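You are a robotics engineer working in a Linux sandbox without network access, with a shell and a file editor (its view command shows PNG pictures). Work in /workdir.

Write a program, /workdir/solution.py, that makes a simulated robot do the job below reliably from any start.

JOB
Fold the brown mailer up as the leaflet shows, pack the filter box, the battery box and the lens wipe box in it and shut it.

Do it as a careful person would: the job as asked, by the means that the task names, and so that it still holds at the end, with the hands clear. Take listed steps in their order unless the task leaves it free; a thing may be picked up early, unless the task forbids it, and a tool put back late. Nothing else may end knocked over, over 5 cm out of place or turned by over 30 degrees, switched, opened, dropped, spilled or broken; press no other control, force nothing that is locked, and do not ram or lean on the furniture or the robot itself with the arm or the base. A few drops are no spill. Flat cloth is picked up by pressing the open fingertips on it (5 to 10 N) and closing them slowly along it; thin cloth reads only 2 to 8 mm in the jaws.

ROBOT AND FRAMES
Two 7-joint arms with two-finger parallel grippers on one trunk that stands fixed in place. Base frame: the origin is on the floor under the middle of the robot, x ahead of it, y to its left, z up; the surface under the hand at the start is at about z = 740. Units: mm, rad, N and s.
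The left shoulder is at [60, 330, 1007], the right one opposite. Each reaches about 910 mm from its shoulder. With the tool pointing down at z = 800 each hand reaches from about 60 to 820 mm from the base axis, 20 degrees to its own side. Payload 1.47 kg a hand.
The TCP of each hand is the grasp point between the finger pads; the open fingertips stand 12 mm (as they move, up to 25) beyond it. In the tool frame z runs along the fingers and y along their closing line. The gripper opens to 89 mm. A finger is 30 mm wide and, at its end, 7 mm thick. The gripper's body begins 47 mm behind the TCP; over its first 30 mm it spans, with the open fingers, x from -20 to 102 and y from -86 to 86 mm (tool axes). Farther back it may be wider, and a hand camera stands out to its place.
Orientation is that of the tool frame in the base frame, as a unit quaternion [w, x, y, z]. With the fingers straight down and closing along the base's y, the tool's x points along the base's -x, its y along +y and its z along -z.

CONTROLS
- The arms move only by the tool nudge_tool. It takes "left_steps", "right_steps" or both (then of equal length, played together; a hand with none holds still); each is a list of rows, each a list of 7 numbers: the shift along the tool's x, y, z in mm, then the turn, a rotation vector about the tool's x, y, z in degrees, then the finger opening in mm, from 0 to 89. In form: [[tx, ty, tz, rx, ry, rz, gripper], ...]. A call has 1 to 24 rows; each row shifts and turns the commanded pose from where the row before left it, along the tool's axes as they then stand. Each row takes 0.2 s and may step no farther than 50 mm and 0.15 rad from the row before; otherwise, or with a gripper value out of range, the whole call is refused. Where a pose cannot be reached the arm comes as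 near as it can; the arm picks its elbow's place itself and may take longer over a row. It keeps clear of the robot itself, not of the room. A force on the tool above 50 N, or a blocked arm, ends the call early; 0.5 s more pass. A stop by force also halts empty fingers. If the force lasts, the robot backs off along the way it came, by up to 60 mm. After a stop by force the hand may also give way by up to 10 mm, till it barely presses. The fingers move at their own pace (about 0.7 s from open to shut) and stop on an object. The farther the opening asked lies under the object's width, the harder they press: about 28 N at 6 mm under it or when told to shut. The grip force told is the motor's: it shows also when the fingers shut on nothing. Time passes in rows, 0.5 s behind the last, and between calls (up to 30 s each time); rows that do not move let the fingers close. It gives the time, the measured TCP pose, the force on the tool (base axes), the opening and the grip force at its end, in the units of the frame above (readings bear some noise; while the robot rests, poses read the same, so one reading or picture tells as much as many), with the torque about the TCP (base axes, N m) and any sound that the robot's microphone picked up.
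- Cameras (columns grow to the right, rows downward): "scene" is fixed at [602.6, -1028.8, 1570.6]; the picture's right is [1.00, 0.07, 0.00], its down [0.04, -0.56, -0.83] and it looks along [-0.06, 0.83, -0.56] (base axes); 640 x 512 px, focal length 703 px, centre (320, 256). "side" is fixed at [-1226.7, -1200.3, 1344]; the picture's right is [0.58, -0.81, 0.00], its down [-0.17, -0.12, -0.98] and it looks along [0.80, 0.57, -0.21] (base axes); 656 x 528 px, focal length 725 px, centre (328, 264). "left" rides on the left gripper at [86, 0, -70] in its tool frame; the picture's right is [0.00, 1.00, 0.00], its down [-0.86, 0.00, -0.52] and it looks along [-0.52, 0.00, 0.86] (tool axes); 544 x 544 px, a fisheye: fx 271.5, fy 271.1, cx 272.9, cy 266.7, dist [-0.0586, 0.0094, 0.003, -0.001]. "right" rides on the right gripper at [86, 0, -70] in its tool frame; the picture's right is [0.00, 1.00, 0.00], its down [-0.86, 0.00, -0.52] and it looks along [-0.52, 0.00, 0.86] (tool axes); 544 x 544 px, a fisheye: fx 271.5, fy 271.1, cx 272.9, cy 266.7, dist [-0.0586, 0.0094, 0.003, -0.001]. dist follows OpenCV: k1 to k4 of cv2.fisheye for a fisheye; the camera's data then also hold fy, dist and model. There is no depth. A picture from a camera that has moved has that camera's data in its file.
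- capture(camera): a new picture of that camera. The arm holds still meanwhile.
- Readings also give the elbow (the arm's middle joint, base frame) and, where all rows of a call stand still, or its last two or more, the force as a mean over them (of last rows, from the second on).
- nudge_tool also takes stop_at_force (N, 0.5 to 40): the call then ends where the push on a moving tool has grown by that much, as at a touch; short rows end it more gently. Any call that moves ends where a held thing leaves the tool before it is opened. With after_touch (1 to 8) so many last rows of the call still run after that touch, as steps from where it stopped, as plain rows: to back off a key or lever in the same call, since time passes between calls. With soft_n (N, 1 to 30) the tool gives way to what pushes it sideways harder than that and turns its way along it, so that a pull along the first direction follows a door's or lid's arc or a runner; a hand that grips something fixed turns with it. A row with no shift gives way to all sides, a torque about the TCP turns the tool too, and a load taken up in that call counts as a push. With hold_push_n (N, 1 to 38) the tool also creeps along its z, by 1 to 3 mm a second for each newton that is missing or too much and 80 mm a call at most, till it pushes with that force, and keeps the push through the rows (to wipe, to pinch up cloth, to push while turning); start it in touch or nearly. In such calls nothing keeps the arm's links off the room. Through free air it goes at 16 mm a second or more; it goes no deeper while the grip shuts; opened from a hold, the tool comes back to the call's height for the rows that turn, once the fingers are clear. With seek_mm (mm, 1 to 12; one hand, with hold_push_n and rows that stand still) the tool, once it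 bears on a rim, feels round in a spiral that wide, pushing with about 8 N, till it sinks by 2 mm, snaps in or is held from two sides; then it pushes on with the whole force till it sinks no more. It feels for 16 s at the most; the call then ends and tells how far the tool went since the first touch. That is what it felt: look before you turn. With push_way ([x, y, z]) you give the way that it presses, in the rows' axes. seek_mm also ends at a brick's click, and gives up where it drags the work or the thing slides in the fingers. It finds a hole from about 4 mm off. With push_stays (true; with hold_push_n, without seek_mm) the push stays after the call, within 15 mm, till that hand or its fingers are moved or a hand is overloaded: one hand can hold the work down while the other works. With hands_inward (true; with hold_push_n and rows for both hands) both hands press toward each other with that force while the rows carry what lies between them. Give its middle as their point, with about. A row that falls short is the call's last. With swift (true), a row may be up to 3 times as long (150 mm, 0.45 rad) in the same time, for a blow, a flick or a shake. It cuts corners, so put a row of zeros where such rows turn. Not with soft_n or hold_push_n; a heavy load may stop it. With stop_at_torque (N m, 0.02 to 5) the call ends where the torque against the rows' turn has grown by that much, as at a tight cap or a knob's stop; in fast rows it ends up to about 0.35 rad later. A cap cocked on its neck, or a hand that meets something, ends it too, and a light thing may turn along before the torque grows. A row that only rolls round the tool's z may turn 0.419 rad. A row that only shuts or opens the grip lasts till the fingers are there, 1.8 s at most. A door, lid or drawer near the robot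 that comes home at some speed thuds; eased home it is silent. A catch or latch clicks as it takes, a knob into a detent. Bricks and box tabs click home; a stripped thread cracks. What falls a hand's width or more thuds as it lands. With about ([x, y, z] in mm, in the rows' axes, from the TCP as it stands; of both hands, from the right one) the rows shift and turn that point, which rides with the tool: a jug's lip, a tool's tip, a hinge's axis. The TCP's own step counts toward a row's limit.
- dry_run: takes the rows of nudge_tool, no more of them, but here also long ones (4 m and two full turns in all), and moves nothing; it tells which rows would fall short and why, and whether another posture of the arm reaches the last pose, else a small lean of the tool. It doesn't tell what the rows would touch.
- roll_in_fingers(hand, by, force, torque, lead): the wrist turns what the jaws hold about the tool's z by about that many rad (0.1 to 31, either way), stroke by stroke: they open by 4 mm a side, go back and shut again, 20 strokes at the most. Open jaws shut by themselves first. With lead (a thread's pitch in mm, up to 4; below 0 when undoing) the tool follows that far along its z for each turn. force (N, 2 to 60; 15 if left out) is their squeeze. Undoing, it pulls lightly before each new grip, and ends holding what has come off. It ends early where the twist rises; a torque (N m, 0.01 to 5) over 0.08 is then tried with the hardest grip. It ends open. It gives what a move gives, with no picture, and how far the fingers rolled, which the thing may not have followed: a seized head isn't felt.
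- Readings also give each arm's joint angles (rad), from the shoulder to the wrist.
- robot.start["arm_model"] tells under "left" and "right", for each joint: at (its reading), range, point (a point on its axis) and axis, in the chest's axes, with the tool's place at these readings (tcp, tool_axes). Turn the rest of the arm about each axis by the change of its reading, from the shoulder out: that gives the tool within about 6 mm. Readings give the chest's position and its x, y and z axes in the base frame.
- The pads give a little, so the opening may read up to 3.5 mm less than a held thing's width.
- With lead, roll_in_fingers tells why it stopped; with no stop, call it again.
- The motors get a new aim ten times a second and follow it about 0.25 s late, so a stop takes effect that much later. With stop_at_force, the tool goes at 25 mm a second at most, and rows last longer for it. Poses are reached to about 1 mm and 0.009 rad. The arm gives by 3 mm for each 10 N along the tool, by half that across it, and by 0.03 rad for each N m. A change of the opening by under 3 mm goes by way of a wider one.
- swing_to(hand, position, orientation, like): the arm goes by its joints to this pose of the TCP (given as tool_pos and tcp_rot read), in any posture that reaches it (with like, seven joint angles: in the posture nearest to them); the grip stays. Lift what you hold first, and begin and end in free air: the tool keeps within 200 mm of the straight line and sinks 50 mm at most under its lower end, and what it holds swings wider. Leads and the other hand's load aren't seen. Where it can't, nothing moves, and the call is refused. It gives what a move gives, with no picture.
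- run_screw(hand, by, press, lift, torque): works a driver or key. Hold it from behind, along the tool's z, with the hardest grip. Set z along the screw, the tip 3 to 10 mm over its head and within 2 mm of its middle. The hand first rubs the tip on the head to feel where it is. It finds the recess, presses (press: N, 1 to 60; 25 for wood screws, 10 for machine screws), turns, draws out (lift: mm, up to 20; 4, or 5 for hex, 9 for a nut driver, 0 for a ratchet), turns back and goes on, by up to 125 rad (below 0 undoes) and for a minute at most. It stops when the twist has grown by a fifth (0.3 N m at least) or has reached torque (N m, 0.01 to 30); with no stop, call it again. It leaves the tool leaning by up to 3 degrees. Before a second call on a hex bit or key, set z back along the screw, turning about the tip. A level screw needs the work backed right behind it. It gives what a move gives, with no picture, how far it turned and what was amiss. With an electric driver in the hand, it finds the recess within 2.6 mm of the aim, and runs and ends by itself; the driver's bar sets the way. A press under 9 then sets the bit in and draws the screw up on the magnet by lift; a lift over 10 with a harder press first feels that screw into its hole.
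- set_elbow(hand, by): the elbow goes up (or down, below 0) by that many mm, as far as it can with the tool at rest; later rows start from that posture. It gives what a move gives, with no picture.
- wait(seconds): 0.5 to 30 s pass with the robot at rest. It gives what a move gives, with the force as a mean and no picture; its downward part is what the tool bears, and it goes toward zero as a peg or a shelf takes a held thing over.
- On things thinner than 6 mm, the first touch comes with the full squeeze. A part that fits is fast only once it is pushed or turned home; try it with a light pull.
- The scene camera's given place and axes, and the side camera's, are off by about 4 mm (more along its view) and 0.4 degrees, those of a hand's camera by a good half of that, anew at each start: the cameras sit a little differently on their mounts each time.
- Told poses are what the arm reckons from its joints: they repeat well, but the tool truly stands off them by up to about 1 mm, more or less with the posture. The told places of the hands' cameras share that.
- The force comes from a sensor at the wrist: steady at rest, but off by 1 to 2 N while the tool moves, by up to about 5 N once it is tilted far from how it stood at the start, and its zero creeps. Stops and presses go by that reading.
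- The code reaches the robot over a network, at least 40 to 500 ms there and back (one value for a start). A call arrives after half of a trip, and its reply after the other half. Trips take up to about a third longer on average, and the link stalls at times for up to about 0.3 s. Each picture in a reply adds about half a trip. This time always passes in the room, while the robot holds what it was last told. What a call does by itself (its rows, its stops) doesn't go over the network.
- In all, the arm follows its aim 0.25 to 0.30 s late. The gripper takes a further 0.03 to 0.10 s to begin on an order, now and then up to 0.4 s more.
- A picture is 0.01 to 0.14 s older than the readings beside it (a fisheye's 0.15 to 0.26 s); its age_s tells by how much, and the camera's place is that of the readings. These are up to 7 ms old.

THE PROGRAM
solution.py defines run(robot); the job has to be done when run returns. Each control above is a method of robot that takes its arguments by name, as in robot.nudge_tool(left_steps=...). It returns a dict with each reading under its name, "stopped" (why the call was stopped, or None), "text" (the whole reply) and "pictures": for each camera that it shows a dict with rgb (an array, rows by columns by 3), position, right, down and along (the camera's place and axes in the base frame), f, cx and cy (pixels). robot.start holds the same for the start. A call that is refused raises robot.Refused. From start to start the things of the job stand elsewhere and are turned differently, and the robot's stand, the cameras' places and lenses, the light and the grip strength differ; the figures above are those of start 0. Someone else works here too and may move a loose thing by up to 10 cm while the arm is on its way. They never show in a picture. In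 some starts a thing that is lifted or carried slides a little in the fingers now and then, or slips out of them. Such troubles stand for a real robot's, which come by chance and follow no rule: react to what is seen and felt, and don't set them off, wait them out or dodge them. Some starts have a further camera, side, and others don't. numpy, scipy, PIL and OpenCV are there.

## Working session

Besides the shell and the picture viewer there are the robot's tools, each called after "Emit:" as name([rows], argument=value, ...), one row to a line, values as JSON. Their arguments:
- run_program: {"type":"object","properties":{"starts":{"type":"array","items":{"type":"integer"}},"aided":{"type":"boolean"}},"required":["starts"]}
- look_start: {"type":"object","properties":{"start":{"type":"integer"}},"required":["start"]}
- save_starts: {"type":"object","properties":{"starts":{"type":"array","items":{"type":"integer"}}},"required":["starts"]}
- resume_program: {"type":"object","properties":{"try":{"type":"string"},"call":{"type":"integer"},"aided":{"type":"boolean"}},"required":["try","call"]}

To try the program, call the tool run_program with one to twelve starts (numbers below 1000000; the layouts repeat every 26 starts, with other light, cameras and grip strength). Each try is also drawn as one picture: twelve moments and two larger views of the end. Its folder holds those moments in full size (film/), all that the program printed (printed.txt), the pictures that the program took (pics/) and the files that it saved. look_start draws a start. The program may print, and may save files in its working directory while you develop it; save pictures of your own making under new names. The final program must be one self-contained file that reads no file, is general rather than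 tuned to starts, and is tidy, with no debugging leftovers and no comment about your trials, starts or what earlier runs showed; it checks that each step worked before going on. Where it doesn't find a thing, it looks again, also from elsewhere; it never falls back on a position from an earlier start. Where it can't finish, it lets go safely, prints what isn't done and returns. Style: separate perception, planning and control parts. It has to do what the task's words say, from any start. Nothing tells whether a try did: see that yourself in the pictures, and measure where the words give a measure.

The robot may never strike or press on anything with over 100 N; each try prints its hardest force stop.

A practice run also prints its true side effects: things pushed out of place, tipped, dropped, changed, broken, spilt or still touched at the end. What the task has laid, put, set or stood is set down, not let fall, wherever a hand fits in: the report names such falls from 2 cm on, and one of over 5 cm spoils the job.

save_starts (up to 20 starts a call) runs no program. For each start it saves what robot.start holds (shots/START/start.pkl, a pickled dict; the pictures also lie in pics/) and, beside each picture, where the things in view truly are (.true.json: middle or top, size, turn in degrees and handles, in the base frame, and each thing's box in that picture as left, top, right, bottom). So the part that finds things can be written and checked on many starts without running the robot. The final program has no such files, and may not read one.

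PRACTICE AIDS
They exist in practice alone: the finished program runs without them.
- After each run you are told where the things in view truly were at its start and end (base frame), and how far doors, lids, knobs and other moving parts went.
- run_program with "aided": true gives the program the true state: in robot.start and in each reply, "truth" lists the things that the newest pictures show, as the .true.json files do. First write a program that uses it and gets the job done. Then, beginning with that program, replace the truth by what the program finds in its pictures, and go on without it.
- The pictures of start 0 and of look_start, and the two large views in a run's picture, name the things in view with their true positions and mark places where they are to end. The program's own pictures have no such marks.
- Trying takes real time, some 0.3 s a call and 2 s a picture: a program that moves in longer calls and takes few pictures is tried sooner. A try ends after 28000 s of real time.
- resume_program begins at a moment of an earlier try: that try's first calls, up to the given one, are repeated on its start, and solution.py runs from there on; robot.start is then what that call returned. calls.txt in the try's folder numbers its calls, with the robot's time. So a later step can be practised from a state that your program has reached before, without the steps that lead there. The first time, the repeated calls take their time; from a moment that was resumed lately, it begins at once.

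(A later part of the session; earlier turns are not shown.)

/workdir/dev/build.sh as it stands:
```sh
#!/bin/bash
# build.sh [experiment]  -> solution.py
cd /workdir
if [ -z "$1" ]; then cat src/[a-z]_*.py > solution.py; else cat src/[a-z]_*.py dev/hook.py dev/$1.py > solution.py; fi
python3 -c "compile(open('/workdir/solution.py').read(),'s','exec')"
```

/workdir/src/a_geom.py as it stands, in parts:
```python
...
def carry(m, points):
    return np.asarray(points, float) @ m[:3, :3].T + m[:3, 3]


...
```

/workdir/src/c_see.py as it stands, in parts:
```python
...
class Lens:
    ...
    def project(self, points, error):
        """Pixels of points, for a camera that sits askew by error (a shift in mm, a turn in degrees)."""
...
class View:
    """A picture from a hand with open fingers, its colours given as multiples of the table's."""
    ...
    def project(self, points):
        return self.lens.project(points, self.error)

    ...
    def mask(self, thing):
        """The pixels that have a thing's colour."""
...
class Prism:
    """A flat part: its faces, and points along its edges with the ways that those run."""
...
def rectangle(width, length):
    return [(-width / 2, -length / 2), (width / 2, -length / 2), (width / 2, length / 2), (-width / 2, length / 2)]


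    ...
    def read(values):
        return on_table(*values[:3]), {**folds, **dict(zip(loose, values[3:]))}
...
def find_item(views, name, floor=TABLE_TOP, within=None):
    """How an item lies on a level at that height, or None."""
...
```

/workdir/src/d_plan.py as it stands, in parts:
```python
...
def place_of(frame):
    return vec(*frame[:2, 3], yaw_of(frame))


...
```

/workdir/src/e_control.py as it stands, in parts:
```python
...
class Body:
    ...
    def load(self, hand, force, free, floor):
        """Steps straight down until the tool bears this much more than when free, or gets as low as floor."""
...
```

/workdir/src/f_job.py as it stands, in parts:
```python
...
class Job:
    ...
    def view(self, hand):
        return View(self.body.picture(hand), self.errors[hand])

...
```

Emit:
run_program(starts=[8,0,23,15], aided=true)

```text
start 8: the program ran to its end; ended at 1013 s after 431 calls; force stops 0; side effects: none; picture: runs/055_start8/film.png
truly, at the start (base frame, mm): brown mailer middle [519.0, -3.0, 741.0], turned -88.0 degrees; filter box middle [422.0, 283.0, 748.0], turned 164.0 degrees; brown mailer inside top [523.0, -2.0, 743.0], turned -88.0 degrees; battery box middle [412.0, -294.0, 751.0], turned -157.0 degrees; lens wipe box middle [686.0, -254.0, 749.0], turned 56.0 degrees; brown mailer right inner wall middle [526.0, -202.0, 741.0], turned to 0.0 degrees (shut 90.0, open 0.0); brown mailer right wall top middle [525.0, -167.0, 741.0], turned to 0.0 degrees (shut 90.0, open 0.0); brown mailer right front ear middle [432.0, -128.0, 741.0], turned to -0.0 degrees (shut 90.0, open 0.0); brown mailer right outer wall middle [524.0, -133.0, 741.0], turned to 0.0 degrees (shut 90.0, open 0.0); brown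 mailer right back ear middle [615.0, -122.0, 741.0], turned to 0.0 degrees (shut 90.0, open 0.0); brown mailer left front ear middle [423.0, 116.0, 741.0], turned to -0.0 degrees (shut 90.0, open 0.0); brown mailer front wall middle [426.0, -6.0, 741.0], turned to 0.0 degrees (shut 90.0, open 0.0); brown mailer left outer wall middle [515.0, 127.0, 741.0], turned to 0.0 degrees (shut 90.0, open 0.0); brown mailer left wall top middle [513.0, 162.0, 741.0], turned to 0.0 degrees (shut 90.0, open 0.0); brown mailer left inner wall middle [512.0, 196.0, 741.0], turned to 0.0 degrees (shut 90.0, open 0.0); brown mailer right lid wing middle [708.0, -106.0, 741.0], turned to 0.0 degrees (shut 90.0, open 0.0)
truly, at the end (base frame, mm): brown mailer middle [500.0, -28.0, 741.0], turned -86.0 degrees; brown mailer inside top [504.0, -28.0, 743.0], turned -86.0 degrees; battery box middle [513.0, 29.0, 754.0], turned -87.0 degrees; lens wipe box middle [516.0, -77.0, 752.0], turned -84.0 degrees; brown mailer left wall top middle [493.0, 67.0, 805.0], turned to 85.8 degrees (shut 90.0, open 0.0); brown mailer right wall top middle [506.0, -123.0, 805.0], turned to 86.4 degrees (shut 90.0, open 0.0); brown mailer left front ear middle [459.0, 64.0, 772.0], turned to 89.5 degrees (shut 90.0, open 0.0); brown mailer right front ear middle [472.0, -125.0, 772.0], turned to 89.5 degrees (shut 90.0, open 0.0); brown mailer left lid wing middle [494.0, 60.0, 780.0], turned to 87.9 degrees (shut 90.0, open 0.0); brown mailer right lid wing middle [506.0, -116.0, 780.0], turned to 88.2 degrees (shut 90.0, open 0.0); brown mailer lid middle [500.0, -28.0, 803.0], turned to 90.1 degrees (shut 90.0, open 0.0); brown mailer left outer wall middle [493.0, 70.0, 773.0], turned to 89.6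 degrees (shut 90.0, open 0.0); brown mailer left inner wall middle [493.0, 64.0, 774.0], turned to 94.6 degrees (shut 90.0, open 0.0); brown mailer right inner wall middle [506.0, -120.0, 774.0], turned to 93.7 degrees (shut 90.0, open 0.0); brown mailer right outer wall middle [507.0, -126.0, 773.0], turned to 89.6 degrees (shut 90.0, open 0.0); brown mailer tuck flap middle [441.0, -32.0, 774.0], turned to 89.5 degrees (shut 90.0, open 0.0)
truly, parts that move: brown mailer right inner wall turns from 90 (shut) to 0 (open) degrees: 0 at the start, 0 to 140.4 on the way, 93.7 at the end; brown mailer right wall top turns from 90 (shut) to 0 (open) degrees: 0 at the start, -2.2 to 89.8 on the way, 86.4 at the end; brown mailer right front ear turns from 90 (shut) to 0 (open) degrees: -0 at the start, -0.4 to 146.1 on the way, 89.5 at the end; brown mailer right outer wall turns from 90 (shut) to 0 (open) degrees: 0 at the start, -0.6 to 90.5 on the way, 89.6 at the end; brown mailer right back ear turns from 90 (shut) to 0 (open) degrees: 0 at the start, -0.5 to 143.2 on the way, 89.6 at the end; brown mailer left front ear turns from 90 (shut) to 0 (open) degrees: -0 at the start, -1.9 to 145 on the way, 89.5 at the end; brown mailer front wall turns from 90 (shut) to 0 (open) degrees: 0 at the start, 0 to 135.8 on the way, 88.7 at the end; brown mailer left outer wall turns from 90 (shut) to 0 (open) degrees: 0 at the start, 0 to 90.5 on the way, 89.6 at the end
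The mailer is folded, packed and shut.

start 0: the program ran to its end; ended at 1386 s after 524 calls; force stops 0; side effects: none; picture: runs/055_start0/film.png
truly, at the start (base frame, mm): brown mailer middle [542.0, 38.0, 741.0], turned 58.0 degrees; filter box middle [543.0, 368.0, 748.0], turned 162.0 degrees; brown mailer inside top [539.0, 40.0, 743.0], turned 58.0 degrees; battery box middle [497.0, -263.0, 751.0], turned 1.0 degrees; lens wipe box middle [636.0, -229.0, 749.0], turned 21.0 degrees; brown mailer left inner wall middle [435.0, -130.0, 741.0], turned to 0.0 degrees (shut 90.0, open 0.0); brown mailer left wall top middle [454.0, -101.0, 741.0], turned to 0.0 degrees (shut 90.0, open 0.0); brown mailer right lid wing middle [445.0, 230.0, 741.0], turned to 0.0 degrees (shut 90.0, open 0.0); brown mailer left outer wall middle [472.0, -72.0, 741.0], turned to 0.0 degrees (shut 90.0, open 0.0); brown mailer lid middle [386.0, 137.0, 741.0], turned to -0.0 degrees (shut 90.0, open 0.0); brown mailer tuck flap middle [312.0, 184.0, 741.0], turned to -0.0 degrees (shut 90.0, open 0.0); brown mailer left front ear middle [554.0, -115.0, 741.0], turned to -0.0 degrees (shut 90.0, open 0.0); brown mailer right back ear middle [530.0, 190.0, 741.0], turned to 0.0 degrees (shut 90.0, open 0.0); brown mailer back wall middle [463.0, 88.0, 741.0], turned to -0.0 degrees (shut 90.0, open 0.0); brown mailer left back ear middle [399.0, -16.0, 741.0], turned to 0.0 degrees (shut 90.0, open 0.0); brown mailer left lid wing middle [326.0, 44.0, 741.0], turned to 0.0 degrees (shut 90.0, open 0.0)
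truly, at the end (base frame, mm): brown mailer middle [501.0, -29.0, 741.0], turned -87.0 degrees; filter box middle [480.0, -29.0, 751.0], turned 95.0 degrees; battery box middle [514.0, 28.0, 754.0], turned 93.0 degrees; lens wipe box middle [520.0, -78.0, 752.0], turned 94.0 degrees; brown mailer left wall top middle [495.0, 66.0, 805.0], turned to 86.4 degrees (shut 90.0, open 0.0); brown mailer right wall top middle [506.0, -124.0, 805.0], turned to 86.0 degrees (shut 90.0, open 0.0); brown mailer left front ear middle [460.0, 64.0, 773.0], turned to 89.5 degrees (shut 90.0, open 0.0); brown mailer left lid wing middle [495.0, 59.0, 781.0], turned to 87.9 degrees (shut 90.0, open 0.0); brown mailer right lid wing middle [505.0, -116.0, 781.0], turned to 88.1 degrees (shut 90.0, open 0.0); brown mailer lid middle [501.0, -29.0, 804.0], turned to 89.5 degrees (shut 90.0, open 0.0); brown mailer left outer wall middle [495.0, 70.0, 773.0], turned to 89.6 degrees (shut 90.0, open 0.0); brown mailer left inner wall middle [495.0, 63.0, 774.0], turned to 94.0 degrees (shut 90.0, open 0.0); brown mailer right inner wall middle [506.0, -120.0, 774.0], turned to 94.3 degrees (shut 90.0, open 0.0); brown mailer right outer wall middle [506.0, -127.0, 773.0], turned to 89.6 degrees (shut 90.0, open 0.0); brown mailer tuck flap middle [442.0, -32.0, 776.0], turned to 89.9 degrees (shut 90.0, open 0.0); brown mailer front wall middle [438.0, -32.0, 773.0], turned to 87.2 degrees (shut 90.0, open 0.0)
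truly, parts that move: brown mailer left inner wall turns from 90 (shut) to 0 (open) degrees: 0 at the start, 0 to 139.5 on the way, 94 at the end; brown mailer left wall top turns from 90 (shut) to 0 (open) degrees: 0 at the start, -1.7 to 88 on the way, 86.4 at the end; brown mailer right lid wing turns from 90 (shut) to 0 (open) degrees: 0 at the start, 0 to 89 on the way, 88.1 at the end; brown mailer left outer wall turns from 90 (shut) to 0 (open) degrees: 0 at the start, -0.2 to 90.5 on the way, 89.6 at the end; brown mailer lid turns from 90 (shut) to 0 (open) degrees: -0 at the start, -0.3 to 89.5 on the way, 89.5 at the end; brown mailer tuck flap turns from 90 (shut) to 0 (open) degrees: -0 at the start, -0 to 107.1 on the way, 89.9 at the end; brown mailer left front ear turns from 90 (shut) to 0 (open) degrees: -0 at the start, -2.2 to 144.9 on the way, 89.5 at the end; brown mailer right back ear turns from 90 (shut) to 0 (open) degrees: 0 at the start, -1.3 to 142 on the way, 89.6 at the end
The mailer is folded, packed and shut.

start 23: the program ran to its end; ended at 142 s after 62 calls; force stops 0; side effects: none; picture: runs/055_start23/film.png
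truly, at the start (base frame, mm): brown mailer middle [501.0, 43.0, 741.0], turned -127.0 degrees; filter box middle [488.0, 381.0, 748.0], turned -36.0 degrees; brown mailer inside top [504.0, 41.0, 743.0], turned -127.0 degrees; battery box middle [493.0, -202.0, 751.0], turned -70.0 degrees; lens wipe box middle [404.0, -224.0, 749.0], turned 161.0 degrees; brown mailer left front ear middle [503.0, 196.0, 741.0], turned to -0.0 degrees (shut 90.0, open 0.0); brown mailer front wall middle [428.0, 100.0, 741.0], turned to 0.0 degrees (shut 90.0, open 0.0); brown mailer left outer wall middle [580.0, 146.0, 741.0], turned to 0.0 degrees (shut 90.0, open 0.0); brown mailer left wall top middle [601.0, 174.0, 741.0], turned to 0.0 degrees (shut 90.0, open 0.0); brown mailer left inner wall middle [622.0, 201.0, 741.0], turned to 0.0 degrees (shut 90.0, open 0.0); brown mailer right inner wall middle [380.0, -115.0, 741.0], turned to 0.0 degrees (shut 90.0, open 0.0); brown mailer right wall top middle [401.0, -88.0, 741.0], turned to 0.0 degrees (shut 90.0, open 0.0); brown mailer right back ear middle [499.0, -110.0, 741.0], turned to 0.0 degrees (shut 90.0, open 0.0); brown mailer right outer wall middle [422.0, -60.0, 741.0], turned to 0.0 degrees (shut 90.0, open 0.0); brown mailer right lid wing middle [581.0, -157.0, 741.0], turned to 0.0 degrees (shut 90.0, open 0.0); brown mailer right front ear middle [354.0, 2.0, 741.0], turned to -0.0 degrees (shut 90.0, open 0.0)
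truly, at the end (base frame, mm): brown mailer middle [501.0, 43.0, 741.0], turned -127.0 degrees; filter box middle [488.0, 381.0, 748.0], turned -36.0 degrees; brown mailer inside top [504.0, 41.0, 743.0], turned -127.0 degrees; battery box middle [493.0, -202.0, 751.0], turned -70.0 degrees; lens wipe box middle [404.0, -224.0, 749.0], turned 161.0 degrees; brown mailer left front ear middle [503.0, 196.0, 741.0], turned to -0.0 degrees (shut 90.0, open 0.0); brown mailer right lid wing middle [581.0, -157.0, 741.0], turned to 0.0 degrees (shut 90.0, open 0.0); brown mailer left wall top middle [601.0, 174.0, 741.0], turned to 0.0 degrees (shut 90.0, open 0.0); brown mailer left outer wall middle [580.0, 146.0, 741.0], turned to 0.0 degrees (shut 90.0, open 0.0); brown mailer left inner wall middle [622.0, 201.0, 741.0], turned to 0.0 degrees (shut 90.0, open 0.0); brown mailer right back ear middle [499.0, -110.0, 741.0], turned to 0.0 degrees (shut 90.0, open 0.0); brown mailer front wall middle [428.0, 100.0, 741.0], turned to 0.0 degrees (shut 90.0, open 0.0); brown mailer right inner wall middle [380.0, -115.0, 741.0], turned to 0.0 degrees (shut 90.0, open 0.0); brown mailer right wall top middle [401.0, -88.0, 741.0], turned to 0.0 degrees (shut 90.0, open 0.0); brown mailer left back ear middle [648.0, 85.0, 741.0], turned to 0.0 degrees (shut 90.0, open 0.0); brown mailer right outer wall middle [422.0, -60.0, 741.0], turned to 0.0 degrees (shut 90.0, open 0.0)
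truly, parts that move: brown mailer left front ear turns from 90 (shut) to 0 (open) degrees: -0 at the start, -0 to -0 on the way, -0 at the end; brown mailer front wall turns from 90 (shut) to 0 (open) degrees: 0 at the start, 0 to 0 on the way, 0 at the end; brown mailer left outer wall turns from 90 (shut) to 0 (open) degrees: 0 at the start, 0 to 0 on the way, 0 at the end; brown mailer left wall top turns from 90 (shut) to 0 (open) degrees: 0 at the start, 0 to 0 on the way, 0 at the end; brown mailer left inner wall turns from 90 (shut) to 0 (open) degrees: 0 at the start, 0 to 0 on the way, 0 at the end; brown mailer right inner wall turns from 90 (shut) to 0 (open) degrees: 0 at the start, 0 to 0 on the way, 0 at the end; brown mailer right wall top turns from 90 (shut) to 0 (open) degrees: 0 at the start, 0 to 0 on the way, 0 at the end; brown mailer right back ear turns from 90 (shut) to 0 (open) degrees: 0 at the start, 0 to 0 on the way, 0 at the end
Not done: the battery box could not be gripped.

start 15: the program ran to its end; ended at 849 s after 332 calls; force stops 0; side effects: none; picture: runs/055_start15/film.png
truly, at the start (base frame, mm): brown mailer middle [560.0, 44.0, 741.0], turned -84.0 degrees; filter box middle [518.0, 348.0, 748.0], turned 78.0 degrees; brown mailer inside top [564.0, 44.0, 743.0], turned -84.0 degrees; battery box middle [749.0, -136.0, 751.0], turned 112.0 degrees; lens wipe box middle [714.0, -250.0, 749.0], turned 32.0 degrees; brown mailer left front ear middle [457.0, 156.0, 741.0], turned to -0.0 degrees (shut 90.0, open 0.0); brown mailer left wall top middle [544.0, 208.0, 741.0], turned to 0.0 degrees (shut 90.0, open 0.0); brown mailer left inner wall middle [540.0, 242.0, 741.0], turned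 to 0.0 degrees (shut 90.0, open 0.0); brown mailer left outer wall middle [547.0, 173.0, 741.0], turned to 0.0 degrees (shut 90.0, open 0.0); brown mailer front wall middle [468.0, 34.0, 741.0], turned to 0.0 degrees (shut 90.0, open 0.0); brown mailer left back ear middle [639.0, 175.0, 741.0], turned to 0.0 degrees (shut 90.0, open 0.0); brown mailer back wall middle [653.0, 53.0, 741.0], turned to -0.0 degrees (shut 90.0, open 0.0); brown mailer right front ear middle [482.0, -88.0, 741.0], turned to -0.0 degrees (shut 90.0, open 0.0); brown mailer left lid wing middle [734.0, 172.0, 741.0], turned to 0.0 degrees (shut 90.0, open 0.0)
truly, at the end (base frame, mm): brown mailer middle [507.0, -23.0, 741.0], turned -87.0 degrees; filter box middle [518.0, 348.0, 748.0], turned 78.0 degrees; brown mailer inside top [511.0, -22.0, 743.0], turned -87.0 degrees; battery box middle [746.0, -354.0, 751.0], turned 117.0 degrees; lens wipe box middle [532.0, -70.0, 752.0], turned 95.0 degrees; brown mailer tuck flap middle [589.0, -18.0, 951.0], turned to -0.0 degrees (shut 90.0, open 0.0); brown mailer right lid wing middle [586.0, -129.0, 865.0], turned to 0.3 degrees (shut 90.0, open 0.0); brown mailer right wall top middle [512.0, -118.0, 805.0], turned to 84.4 degrees (shut 90.0, open 0.0); brown mailer lid middle [580.0, -18.0, 864.0], turned to -0.3 degrees (shut 90.0, open 0.0); brown mailer right front ear middle [476.0, -120.0, 773.0], turned to 89.5 degrees (shut 90.0, open 0.0); brown mailer right inner wall middle [512.0, -114.0, 774.0], turned to 94.9 degrees (shut 90.0, open 0.0); brown mailer right outer wall middle [513.0, -121.0, 773.0], turned to 89.5 degrees (shut 90.0, open 0.0); brown mailer front wall middle [444.0, -26.0, 773.0], turned to 86.2 degrees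 (shut 90.0, open 0.0); brown mailer right back ear middle [549.0, -115.0, 774.0], turned to 89.5 degrees (shut 90.0, open 0.0); brown mailer left wall top middle [502.0, 73.0, 805.0], turned to 86.6 degrees (shut 90.0, open 0.0); brown mailer left lid wing middle [574.0, 92.0, 865.0], turned to 0.1 degrees (shut 90.0, open 0.0)
truly, parts that move: brown mailer left front ear turns from 90 (shut) to 0 (open) degrees: -0 at the start, -2 to 146.7 on the way, 89.5 at the end; brown mailer left wall top turns from 90 (shut) to 0 (open) degrees: 0 at the start, -2.7 to 87.7 on the way, 86.6 at the end; brown mailer left inner wall turns from 90 (shut) to 0 (open) degrees: 0 at the start, 0 to 137.8 on the way, 92.8 at the end; brown mailer left outer wall turns from 90 (shut) to 0 (open) degrees: 0 at the start, 0 to 90.5 on the way, 89.5 at the end; brown mailer front wall turns from 90 (shut) to 0 (open) degrees: 0 at the start, -0.1 to 135.9 on the way, 86.2 at the end; brown mailer left back ear turns from 90 (shut) to 0 (open) degrees: 0 at the start, -1.2 to 143.5 on the way, 89.5 at the end; brown mailer back wall turns from 90 (shut) to 0 (open) degrees: -0 at the start, -0.1 to 136.4 on the way, 84.6 at the end; brown mailer right front ear turns from 90 (shut) to 0 (open) degrees: -0 at the start, -0.7 to 147.8 on the way, 89.5 at the end
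Not done: the right arm does not reach its work.
```

```bash
cd /workdir
cp solution.py dev/v055.py; cut -c1-210 runs/055_start23/log.txt; echo; tail -12 runs/055_start15/log.txt | cut -c1-210; echo; grep -v "enter\|lift\|load\|>>" runs/055_start0/log.txt | cut -c1-200
```

```text
 14.7 #8 survey 348.0 [-1.3 -2.  -2.3  0.1  0.3 -0.2] [-2.2 -0.3 -0.7  0.2  0.1 -0.5] | bat=493,-202,751_y-70 fil=488,381,748_y-36 len=404,-224,749_y161 ~=501,43,741_y-127
      seen [ 501.9   44.  -127.8]
 14.7 #8 arrange [495. -20. -90.] 11 battery box lens wipe box |
 23.0 #9 enter right 0.6 |
 41.3 #18 enter right 0.6 |
 60.9 #27 enter right 0.6 |
 81.9 #36 enter right 0.6 |
103.4 #45 enter right 0.6 |
124.6 #54 enter right 0.6 |
   !! TROUBLE the battery box could not be gripped

761.9 #298 pressed 2 [-2.1 -0.3 41.1] | Lin=93 Ltop=87
787.2 #308 look 100.0 348 |
      seen [507.2 -20.9 -86.4] f=86 Rfe=90 b=84 Rbe=90 lid=1 Lfe=90 Lbe=90 Rout=88 Rtop=89 Rin=90 Lout=88 Ltop=90 Lin=90
793.7 #309 enter right 2.1 |
801.1 #312 hover lens wipe box 1.8 0.2 78.0 | b=85
806.5 #315 gripped 47.2 | len=716,-249,749_y32
816.7 #319 set down [ 0.1  0.6 -0.4] 47.2 | len=528,-33,752_y94
825.5 #324 pushed [ 0.1 -0.7  1.5] | len=532,-70,752_y95
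842.0 #331 look 100.0 343 |
      seen [507.1 -20.8 -86.6] f=86 Rfe=90 b=84 Rbe=90 lid=1 Lfe=90 Lbe=90 Rout=88 Rtop=89 Rin=90 Lout=88 Ltop=90 Lin=90
848.6 #332 enter right 9.7 |
   !! TROUBLE the right arm does not reach its work

 15.7 #8 survey 348.0 [-0.8 -3.4  3.1  0.1  0.  -0.2] [ 0.2 -0.1  4.1  0.3 -0.   0. ] | bat=497,-263,751_y1 fil=543,368,748_y162 len=636,-229,749_y21 ~=542,38,741_y58
      seen [541.6  38.1  57.5]
 15.7 #8 arrange [495. -20. -90.] 39 battery box lens wipe box |
 32.4 #12 hover lens wipe box 1.0 0.0 79.3 |
 38.3 #15 gripped 47.5 |
 44.7 #18 set down [-1.6 -0.4 -0.2] 47.5 | len=675,-424,749_y21
 54.0 #24 hover battery box 0.7 0.4 84.1 |
 59.7 #27 gripped 44.1 | bat=498,-263,751_y0
 65.4 #30 set down [0.3 0.5 0.1] 44.1 | bat=497,-436,751_y0
 85.8 #42 survey 348.0 [-0.9 -3.   2.8  0.1  0.  -0.2] [ 0.3 -0.2  3.8  0.2 -0.  -0. ] |
      seen [541.5  38.   57.5]
 85.8 #42 arrange [495. -20. -90.] 40 |
105.4 #46 cage left -0.1 |
116.4 #49 cage right 0.4 |
118.3 #50 caged [0.  0.  0.2] [ 0.3 -0.2 -0.2] |
123.9 #51 slid [-1.3  2.4  5.7] [ 0.7  0.2 -0.1] | Rtop=1 ~=541,-66,741_y26
149.7 #63 survey 348.0 [-1.6 -2.5  2.5  0.2  0.1 -0.1] [ 0.4  0.7  3.4  0.3 -0.1 -0. ] | ~=545,-64,742_y27
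      seen [543.9 -63.2  26.5]
149.7 #63 arrange [495. -20. -90.] 31 |
170.1 #67 cage left 0.1 |
181.6 #70 cage right 0.5 |
183.6 #71 caged [-0.1  0.1  0.2] [0.3 0.  0.2] | ~=545,-63,742_y27
186.4 #72 slid [-1.   2.   5.4] [ 0.2 -0.1 -0.1] | ~=531,-86,741_y14
211.5 #84 survey 348.0 [-1.4 -2.9  2.5  0.1  0.  -0.2] [ 0.2  1.5  3.5  0.4 -0.1  0. ] | ~=536,-83,742_y15
      seen [534.9 -82.6  14.4]
211.5 #84 arrange [495. -20. -90.] 28 |
231.8 #88 cage left 0.3 |
242.2 #91 cage right -0.8 |
244.2 #92 caged [-0.1  0.1  0.1] [ 0.1 -0.3  0.1] |
254.9 #94 slid [-1.   1.3  5.3] [ 3.  -0.4  5.5] | Rtop=0 ~=516,-62,742_y-47
280.8 #106 survey 348.0 [-1.4 -2.7  2.8  0.1 -0.   0. ] [-0.6  0.2  3.6  0.3  0.   0.1] | ~=517,-61,742_y-47
      seen [516.5 -61.2 -46.6]
280.8 #106 arrange [495. -20. -90.] 12 |
299.2 #110 cage left 0.1 |
310.1 #113 cage right -0.6 |
312.0 #114 caged [-0.1 -0.2  0. ] [-0.1  0.   0.1] |
317.2 #115 slid [-1.7  0.2  4.2] [ 2.8 -1.8  6.6] | ~=498,-34,742_y-78
342.9 #127 survey 348.0 [-0.4 -3.3  2.9  0.  -0.1 -0.1] [-0.6 -0.6  3.9  0.2  0.1  0. ] | Lbe=0 Lout=0 Rfe=0 ~=493,-39,742_y-78
      seen [492.6 -38.1 -78.1]
342.9 #127 arrange [495. -20. -90.] 4 |
364.3 #131 cage left 0.0 |
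374.8 #134 cage right -1.0 |
376.8 #135 caged [-0.3 -0.3  0.1] [0.1 0.1 0.1] |
378.8 #136 slid [-0.5 -0.3  0. ] [ 0.1 -0.4  0.2] | ~=495,-22,741_y-89
403.5 #148 survey 348.0 [-0.3 -3.5  2.8  0.  -0.1 -0.1] [-0.6 -0.5  4.1  0.2  0.1 -0. ] | ~=495,-22,742_y-89
      seen [495.1 -22.  -89.6]
403.5 #148 arrange [495. -20. -90.] 1 |
418.7 #152 touched [ 1.  -0.1  0.1] | ~=496,-22,742_y-89
422.0 #154 held [ 0.8 -0.5 -0.4] [-1.5  1.2 22.9] |
445.6 #163 grasp 3.0 | Rfe=60
470.4 #169 peak [ 1.  -1.3  5.8] | Lfe=-2 Rbe=1 Rfe=-1 Rw=1 b=1 f=136 ~=497,-22,742_y-90
489.9 #177 look 99.8 579 | Lfe=-1 Lout=0 Rfe=13 f=80 ~=498,-23,742_y-91
      seen [496.8 -23.  -90.6] f=80 Rfe=13
503.2 #181 touched [-0.6 -0.4  0.1] |
506.5 #183 held [-0.9 -0.9 -0.3] [-3.8  2.1 25.2] |
530.5 #192 grasp 2.7 | Rbe=59
554.9 #198 peak [0.6 0.7 5.3] | Rbe=-1 Rin=0 b=136 f=79 ~=498,-23,742_y-91_t1
573.6 #206 look 99.6 446 | Lbe=-1 Rbe=13 ~=496,-25,741_y-90
      seen [495.5 -24.1 -89.7] f=79 Rfe=14 b=76 Rbe=14 lid=1
590.9 #210 touched [-0.1  0.2 -1. ] |
594.2 #212 held [ 0.1 -0.1 -1.7] [-1.3 -1.1 25.4] |
606.0 #215 ear [-0.1  0.3  0.5] | Lfe=145 f=77
626.1 #221 ear [ 1.1 -1.7  0.8] | Lbe=145 b=73
651.9 #231 look 99.8 480 | Lbe=84
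      seen [495.4 -24.4 -89.7] f=77 Rfe=13 b=72 Rbe=14 lid=1 Lfe=79 Lbe=79
669.0 #235 touched [ 0.3 -0.1 -0.1] |
672.3 #237 held [-0.3 -0.4 -0.8] [-2.   2.3 24.1] |
684.8 #240 ear [0.2 1.1 0.4] | Rfe=149 f=74
706.2 #246 ear [ 0.8 -0.2 -0.1] | Lbe=83 Rbe=142 b=70
730.2 #256 look 100.0 523 | Rbe=82
      seen [495.8 -24.6 -89.7] f=75 Rfe=81 b=70 Rbe=79 lid=-0 Lfe=82 Lbe=79
747.4 #260 touched [ 1.2 -0.2 -0.2] |
750.6 #262 held [ 0.9 -0.6 -1. ] [-1.7  1.5 24.3] |
774.1 #271 grasp 2.7 [-2.9  0.7  0.7] | Rin=59 Rout=6 Rtop=9
781.3 #273 peak [ 0.6  0.3 -7.5] | Lout=3 Rbe=86 Rin=9 Rout=82 Rtop=-3 ~=497,-26,745_y-89_t2
802.3 #283 look 99.8 492 | Rin=27 Rout=43 Rtop=1 ~=496,-26,741_y-90
      seen [495.9 -25.8 -89.8] f=74 Rfe=82 b=70 Rbe=80 lid=-1 Lfe=84 Lbe=80 Rout=43 Rtop=3 Rin=26
819.5 #287 touched [-0.3  0.3 -0.9] |
822.8 #289 held [-0.1 -0.2 -1.5] [-0.5 -0.9 23.7] |
846.9 #298 grasp 3.0 [ 3.7 -0.4  0.6] | Lout=7
855.0 #300 peak [-0.4  1.8 -7.5] | Lbe=86 Lfe=86 Lin=9 Lout=81 Ltop=-2 ~=496,-26,746_y-89_t2
876.7 #310 look 98.9 466 | Lfe=84 Lin=25 Lout=43 Ltop=3 ~=495,-25,741_y-89
      seen [494.8 -24.7 -89.4] f=75 Rfe=85 b=69 Rbe=80 lid=0 Lfe=86 Lbe=81 Rout=43 Rtop=2 Rin=26 Lout=44 Ltop=0 Lin=25
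891.5 #314 square 26.2 [ 0.3 -0.4  5.3] | Lout=41 b=83 f=88
892.9 #315 touched [-96.2   0.4  78.6] [ 0.2 -0.2  3.9] | Lout=33 b=84 f=89
895.8 #317 held [-97.5  -2.7  74.9] [ 1.4 -1.7 10.7] | Lbe=83 Lfe=83 Lout=28 b=88 ~=495,-25,742_y-89
909.8 #321 over [0.2 0.8 2.4] | Lfe=84 Lout=26 Ltop=2 Rbe=90 Rfe=90 Rin=116 Rout=90 Rtop=11 ~=495,-24,741_y-89
911.4 #322 eased [1.4 0.4 4.4] | Lfe=83 Lout=33 Rin=117
923.1 #330 pinch 9.1 [2.1 0.4 1.1] | Lbe=82 Lfe=81 Rin=122 Rtop=58 ~=496,-26,741_y-89
925.9 #331 soft 9.1 [ 2.4 -0.5  0. ] [95.8  0.5 51.9] | Rin=121 Rtop=59 ~=496,-25,742_y-89
943.2 #342 pressed 2 [ 2.2 -0.2 40.7] | Rin=91 Rtop=89
962.5 #352 look 99.5 395 | Lfe=82 Rtop=88 ~=495,-26,741_y-89
      seen [494.7 -24.9 -89.1] f=89 Rfe=90 b=87 Rbe=90 lid=1 Lfe=86 Lbe=82 Rout=89 Rtop=90 Rin=90 Lout=35 Ltop=-0 Lin=25
979.6 #356 touched [-1.5 -0.3 -0.8] | ~=496,-25,741_y-89
983.0 #358 held [-1.3 -0.6 -1.4] [-1.1 -1.5 25.3] | ~=495,-26,741_y-89
995.2 #362 over [ 1.4 -1.1  2.1] | Lbe=89 Lfe=89 Lin=118 Lout=89 Ltop=11 ~=496,-25,741_y-89
995.2 #362 eased [ 0.6 -0.4 24.1] |
1006.5 #369 pinch 9.1 [2.8 0.3 3.8] | Lbe=90 Lfe=90 Lin=123 Lout=91 Ltop=57
1009.2 #370 soft 9.1 [-0.5 -0.3  3.1] [-94.1   1.9  54.7] | Lin=121 Lout=90 Ltop=59
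1027.6 #382 pressed 2 [ 0.8 -1.  39.8] | Lin=93 Ltop=88
1053.9 #392 look 100.0 303 | Ltop=87 Rw=0
      seen [494.6 -25.2 -89.2] f=88 Rfe=90 b=87 Rbe=90 lid=1 Lfe=90 Lbe=90 Rout=88 Rtop=89 Rin=90 Lout=89 Ltop=90 Lin=90
1069.3 #396 hover lens wipe box 7.7 0.0 78.3 |
1075.7 #399 gripped 47.1 | len=675,-423,749_y21
1086.9 #403 set down [-0.6 -0.6  7.3] 47.1 | len=512,-39,753_y91_t2
1096.4 #408 pushed [-0.3  0.4  0.4] | len=513,-74,752_y91
1113.3 #415 look 100.0 304 |
      seen [494.9 -25.4 -89.3] f=88 Rfe=90 b=87 Rbe=90 lid=1 Lfe=90 Lbe=90 Rout=88 Rtop=89 Rin=90 Lout=89 Ltop=90 Lin=90
1126.4 #419 hover battery box 17.7 89.5 90.9 |
1160.1 #432 hover battery box 16.6 89.5 90.9 |
1168.1 #436 hover battery box 2.2 0.0 88.5 |
1173.8 #439 gripped 44.1 | bat=498,-436,751_y0
1186.1 #443 set down [ 0.  -1.7  5. ] 44.1 | bat=514,-1,755_y91_t2
1194.7 #448 pushed [-0.1  0.1  0.5] | bat=514,31,754_y91
1211.5 #455 look 100.0 303 |
      seen [494.5 -25.3 -89.3] f=88 Rfe=90 b=87 Rbe=90 lid=1 Lfe=90 Lbe=90 Rout=89 Rtop=89 Rin=90 Lout=89 Ltop=91 Lin=90
1227.1 #459 hover filter box 1.0 0.2 83.7 |
1232.7 #462 gripped 54.0 | fil=543,368,749_y161
1244.3 #466 set down [ 0.8 -3.5 11.9] 54.3 | bat=515,29,754_y91 fil=477,-27,768_y90_t8 len=516,-77,752_y92 ~=497,-28,741_y-89
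1262.1 #474 look 100.0 303 | fil=478,-26,760_y90_t20
      seen [496.5 -27.2 -89. ] f=88 Rfe=90 b=87 Rbe=90 lid=1 Lfe=90 Lbe=90 Rout=88 Rtop=89 Rin=90 Lout=88 Ltop=90 Lin=90
1277.7 #478 wings held [2.7 2.7] [ 1.2 -0.7  0.8] [-0.2  0.4  0.2] | bat=511,28,754_y91 fil=475,-26,760_y90_t20 len=513,-77,752_y92 lid=3 ~=495,-28,742_y-89
1288.2 #480 wings [ 0.7 -1.4  1.1] [1.4 0.2 3.5] | Lw=89 Rin=92 Rw=89 bat=513,31,754_y91 fil=477,-24,760_y91_t20 len=515,-75,752_y92 ~=497,-26,742_y-89
1300.4 #485 tuck held 3.0 [-0.5  0.8  1.8] | bat=514,30,754_y92 fil=478,-26,752_y93 len=516,-76,752_y92 tuck=1 ~=498,-26,742_y-89
1312.5 #490 touched [-0.4 -0.7 -0.5] | bat=512,30,754_y92
1315.6 #492 held [-0.3 -1.  -1.7] [-1.7  0.9 20.1] |
1324.4 #494 peak [-2.2  0.6  1.3] | Lw=89 Rw=89 bat=513,29,754_y92 fil=478,-27,751_y93 len=516,-77,752_y92 ~=498,-27,741_y-88
1334.8 #497 peak [-3.5  1.4  0. ] | Lw=88 Rw=88 fil=478,-27,752_y93 len=516,-77,753_y93 tuck=81 ~=498,-28,742_y-88
1349.1 #503 shut 67.6 [-0.4 -0.4  0.8] | lid=55 tuck=50
1350.7 #504 shut 71.8 [-0.2 -1.7  1. ] | Rtop=87 len=516,-77,752_y93 tuck=65
1352.2 #505 shut 72.6 [-0.2 -3.1  1.7] | fil=478,-28,752_y94 len=517,-77,752_y93 tuck=79 ~=498,-28,742_y-88
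1353.4 #506 shut 61.9 [ 1.2 -3.4  2.2] | Ltop=86 bat=513,28,754_y93 fil=479,-28,752_y94 len=518,-78,752_y93 lid=56 tuck=95 ~=499,-28,741_y-87
1354.9 #507 shut 54.7 [ 1.7 -4.1  3.3] | bat=514,28,754_y93 fil=480,-28,752_y94 len=519,-78,752_y94 tuck=107 ~=500,-28,742_y-87
1357.7 #509 shut 54.7 [ 1.7 -2.4  2.5] | fil=480,-29,751_y95 len=520,-78,752_y94 lid=63 ~=501,-29,741_y-87
1359.2 #510 shut 54.3 [ 1.2 -2.9  5.1] | Lw=89 Rw=89 fil=481,-29,751_y95 lid=68 tuck=106
1360.5 #511 shut 56.6 [-0.3  2.4  3.8] | lid=75 tuck=99
1362.2 #512 shut 54.7 [-0.3  1.8  2.9] | fil=480,-29,751_y95 lid=82 tuck=96
1363.3 #513 shut 36.9 [-0.3 -0.1  0.5] | Lin=94 Ltop=87 Lw=88 Rtop=86 Rw=88 lid=89 tuck=91
1372.8 #516 pressed [ 0. -0.  0.] [-0.3  0.9  1.8] | lid=90 tuck=90
1384.8 #524 look 99.4 360 | Ltop=86 Rin=94
      seen [499.8 -28.2 -86.9] f=88 Rfe=90 b=90 Rbe=90 lid=90 Lfe=90 Lbe=90 Rout=88 Rtop=89 Rin=90 Lout=88 Ltop=90 Lin=90 tuck=86 Lw=90 Rw=90
```

View /workdir/runs/055_start0/film.png

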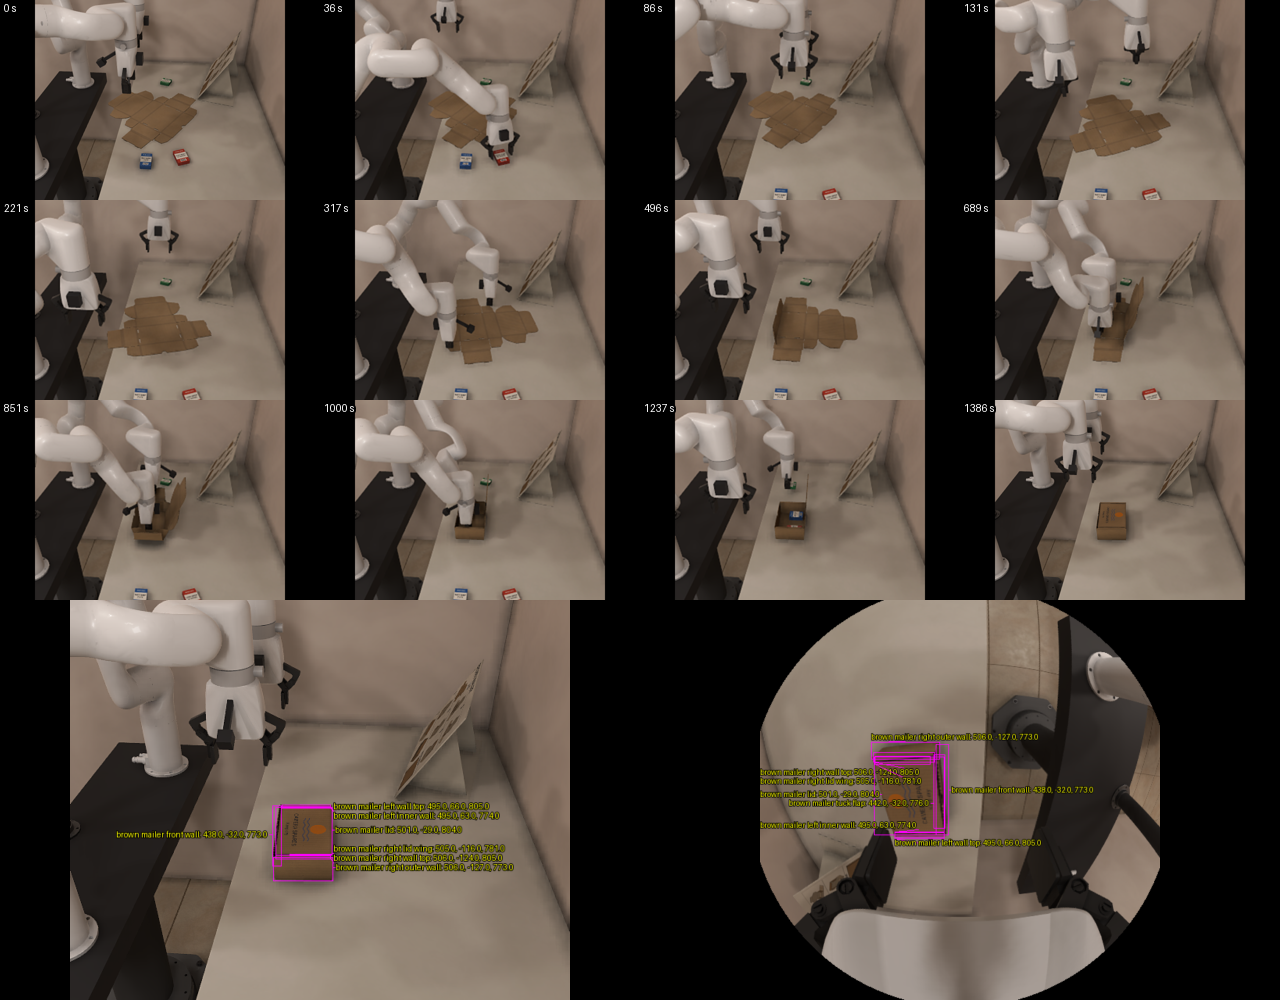

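```bash
cd /workdir; cat > dev/pics.py <<'E'
exec(open('/workdir/dev/view.py').read())
def pics(run):
    o=[]
    with open(f'/workdir/runs/{run}/pics.pkl','rb') as f:
        while True:
            try: o.append(pickle.load(f))
            except EOFError: return o
def view_of(p): return View(p['pic'],p['err'][p['hand']].copy())
def over(v,parts,thing=None):
    im=np.clip(v.rgb*180,0,255).astype(np.uint8)[...,::-1].copy()
    if thing: im[v.mask(thing)>0]=(0,255,255)
    im[v.clear==0]=im[v.clear==0]//2+40
    for pr,pl in parts:
        for u in v.project(carry(pl,pr.points)): cv2.circle(im,tuple(int(round(k)) for k in u),0,(255,0,255),-1)
    return im
def sheet(ims,k=3):
    ims=list(ims)
    while len(ims)%k: ims.append(0*ims[0])
    cv2.imwrite('/workdir/pics/a.png',np.vstack([np.hstack(ims[i:i+k]) for i in range(0,len(ims),k)]))
E
python3 - <<'E'
exec(open('/workdir/dev/pics.py').read())
ims=[]
for run,calls,n in (('055_start23',(12,),'battery box'),('055_start0',(419,432,436),'battery box'),('055_start0',(396,),'lens wipe box'),('055_start0',(459,),'filter box')):
    P=pics(run)
    for c in calls:
        p=min(P,key=lambda p:abs(p['call']-c)); v=view_of(p); r=find_item([v],n); t=[x for x in p['truth'] if x['name']==n]
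        print(p['call'],r and (place_of(r.frame),r.size,r.share),t and (t[0]['centre'],t[0]['yaw']))
        ims.append(over(v,[(Prism(rectangle(*r.size[:2]),r.size[2],3.),r.frame)] if r else [])[60:440,82:462])
sheet(ims)
E
```

```text
12 None ([493.0, -202.0, 751.0], -70.0)
419 (array([ 494.8, -435.8,    0.5]), Item(width=44.0, length=64.0, height=22.0), 0.9090909090909091) ([497.0, -436.0, 751.0], 0.0)
432 (array([ 496.7, -434.2,    0.1]), Item(width=44.0, length=64.0, height=22.0), 0.9090909090909091) ([497.0, -436.0, 751.0], 0.0)
436 (array([ 497.1, -436.3,    0.1]), Item(width=44.0, length=64.0, height=22.0), 0.8850574712643678) ([497.0, -436.0, 751.0], 0.0)
396 (array([ 675.3, -423.8,   20.8]), Item(width=48.0, length=68.0, height=18.0), 0.782608695652174) ([675.0, -424.0, 749.0], 21.0)
459 (array([543.1, 368.3, 161.5]), Item(width=54.0, length=54.0, height=17.0), 0.8372093023255814) ([543.0, 368.0, 748.0], 162.0)
```

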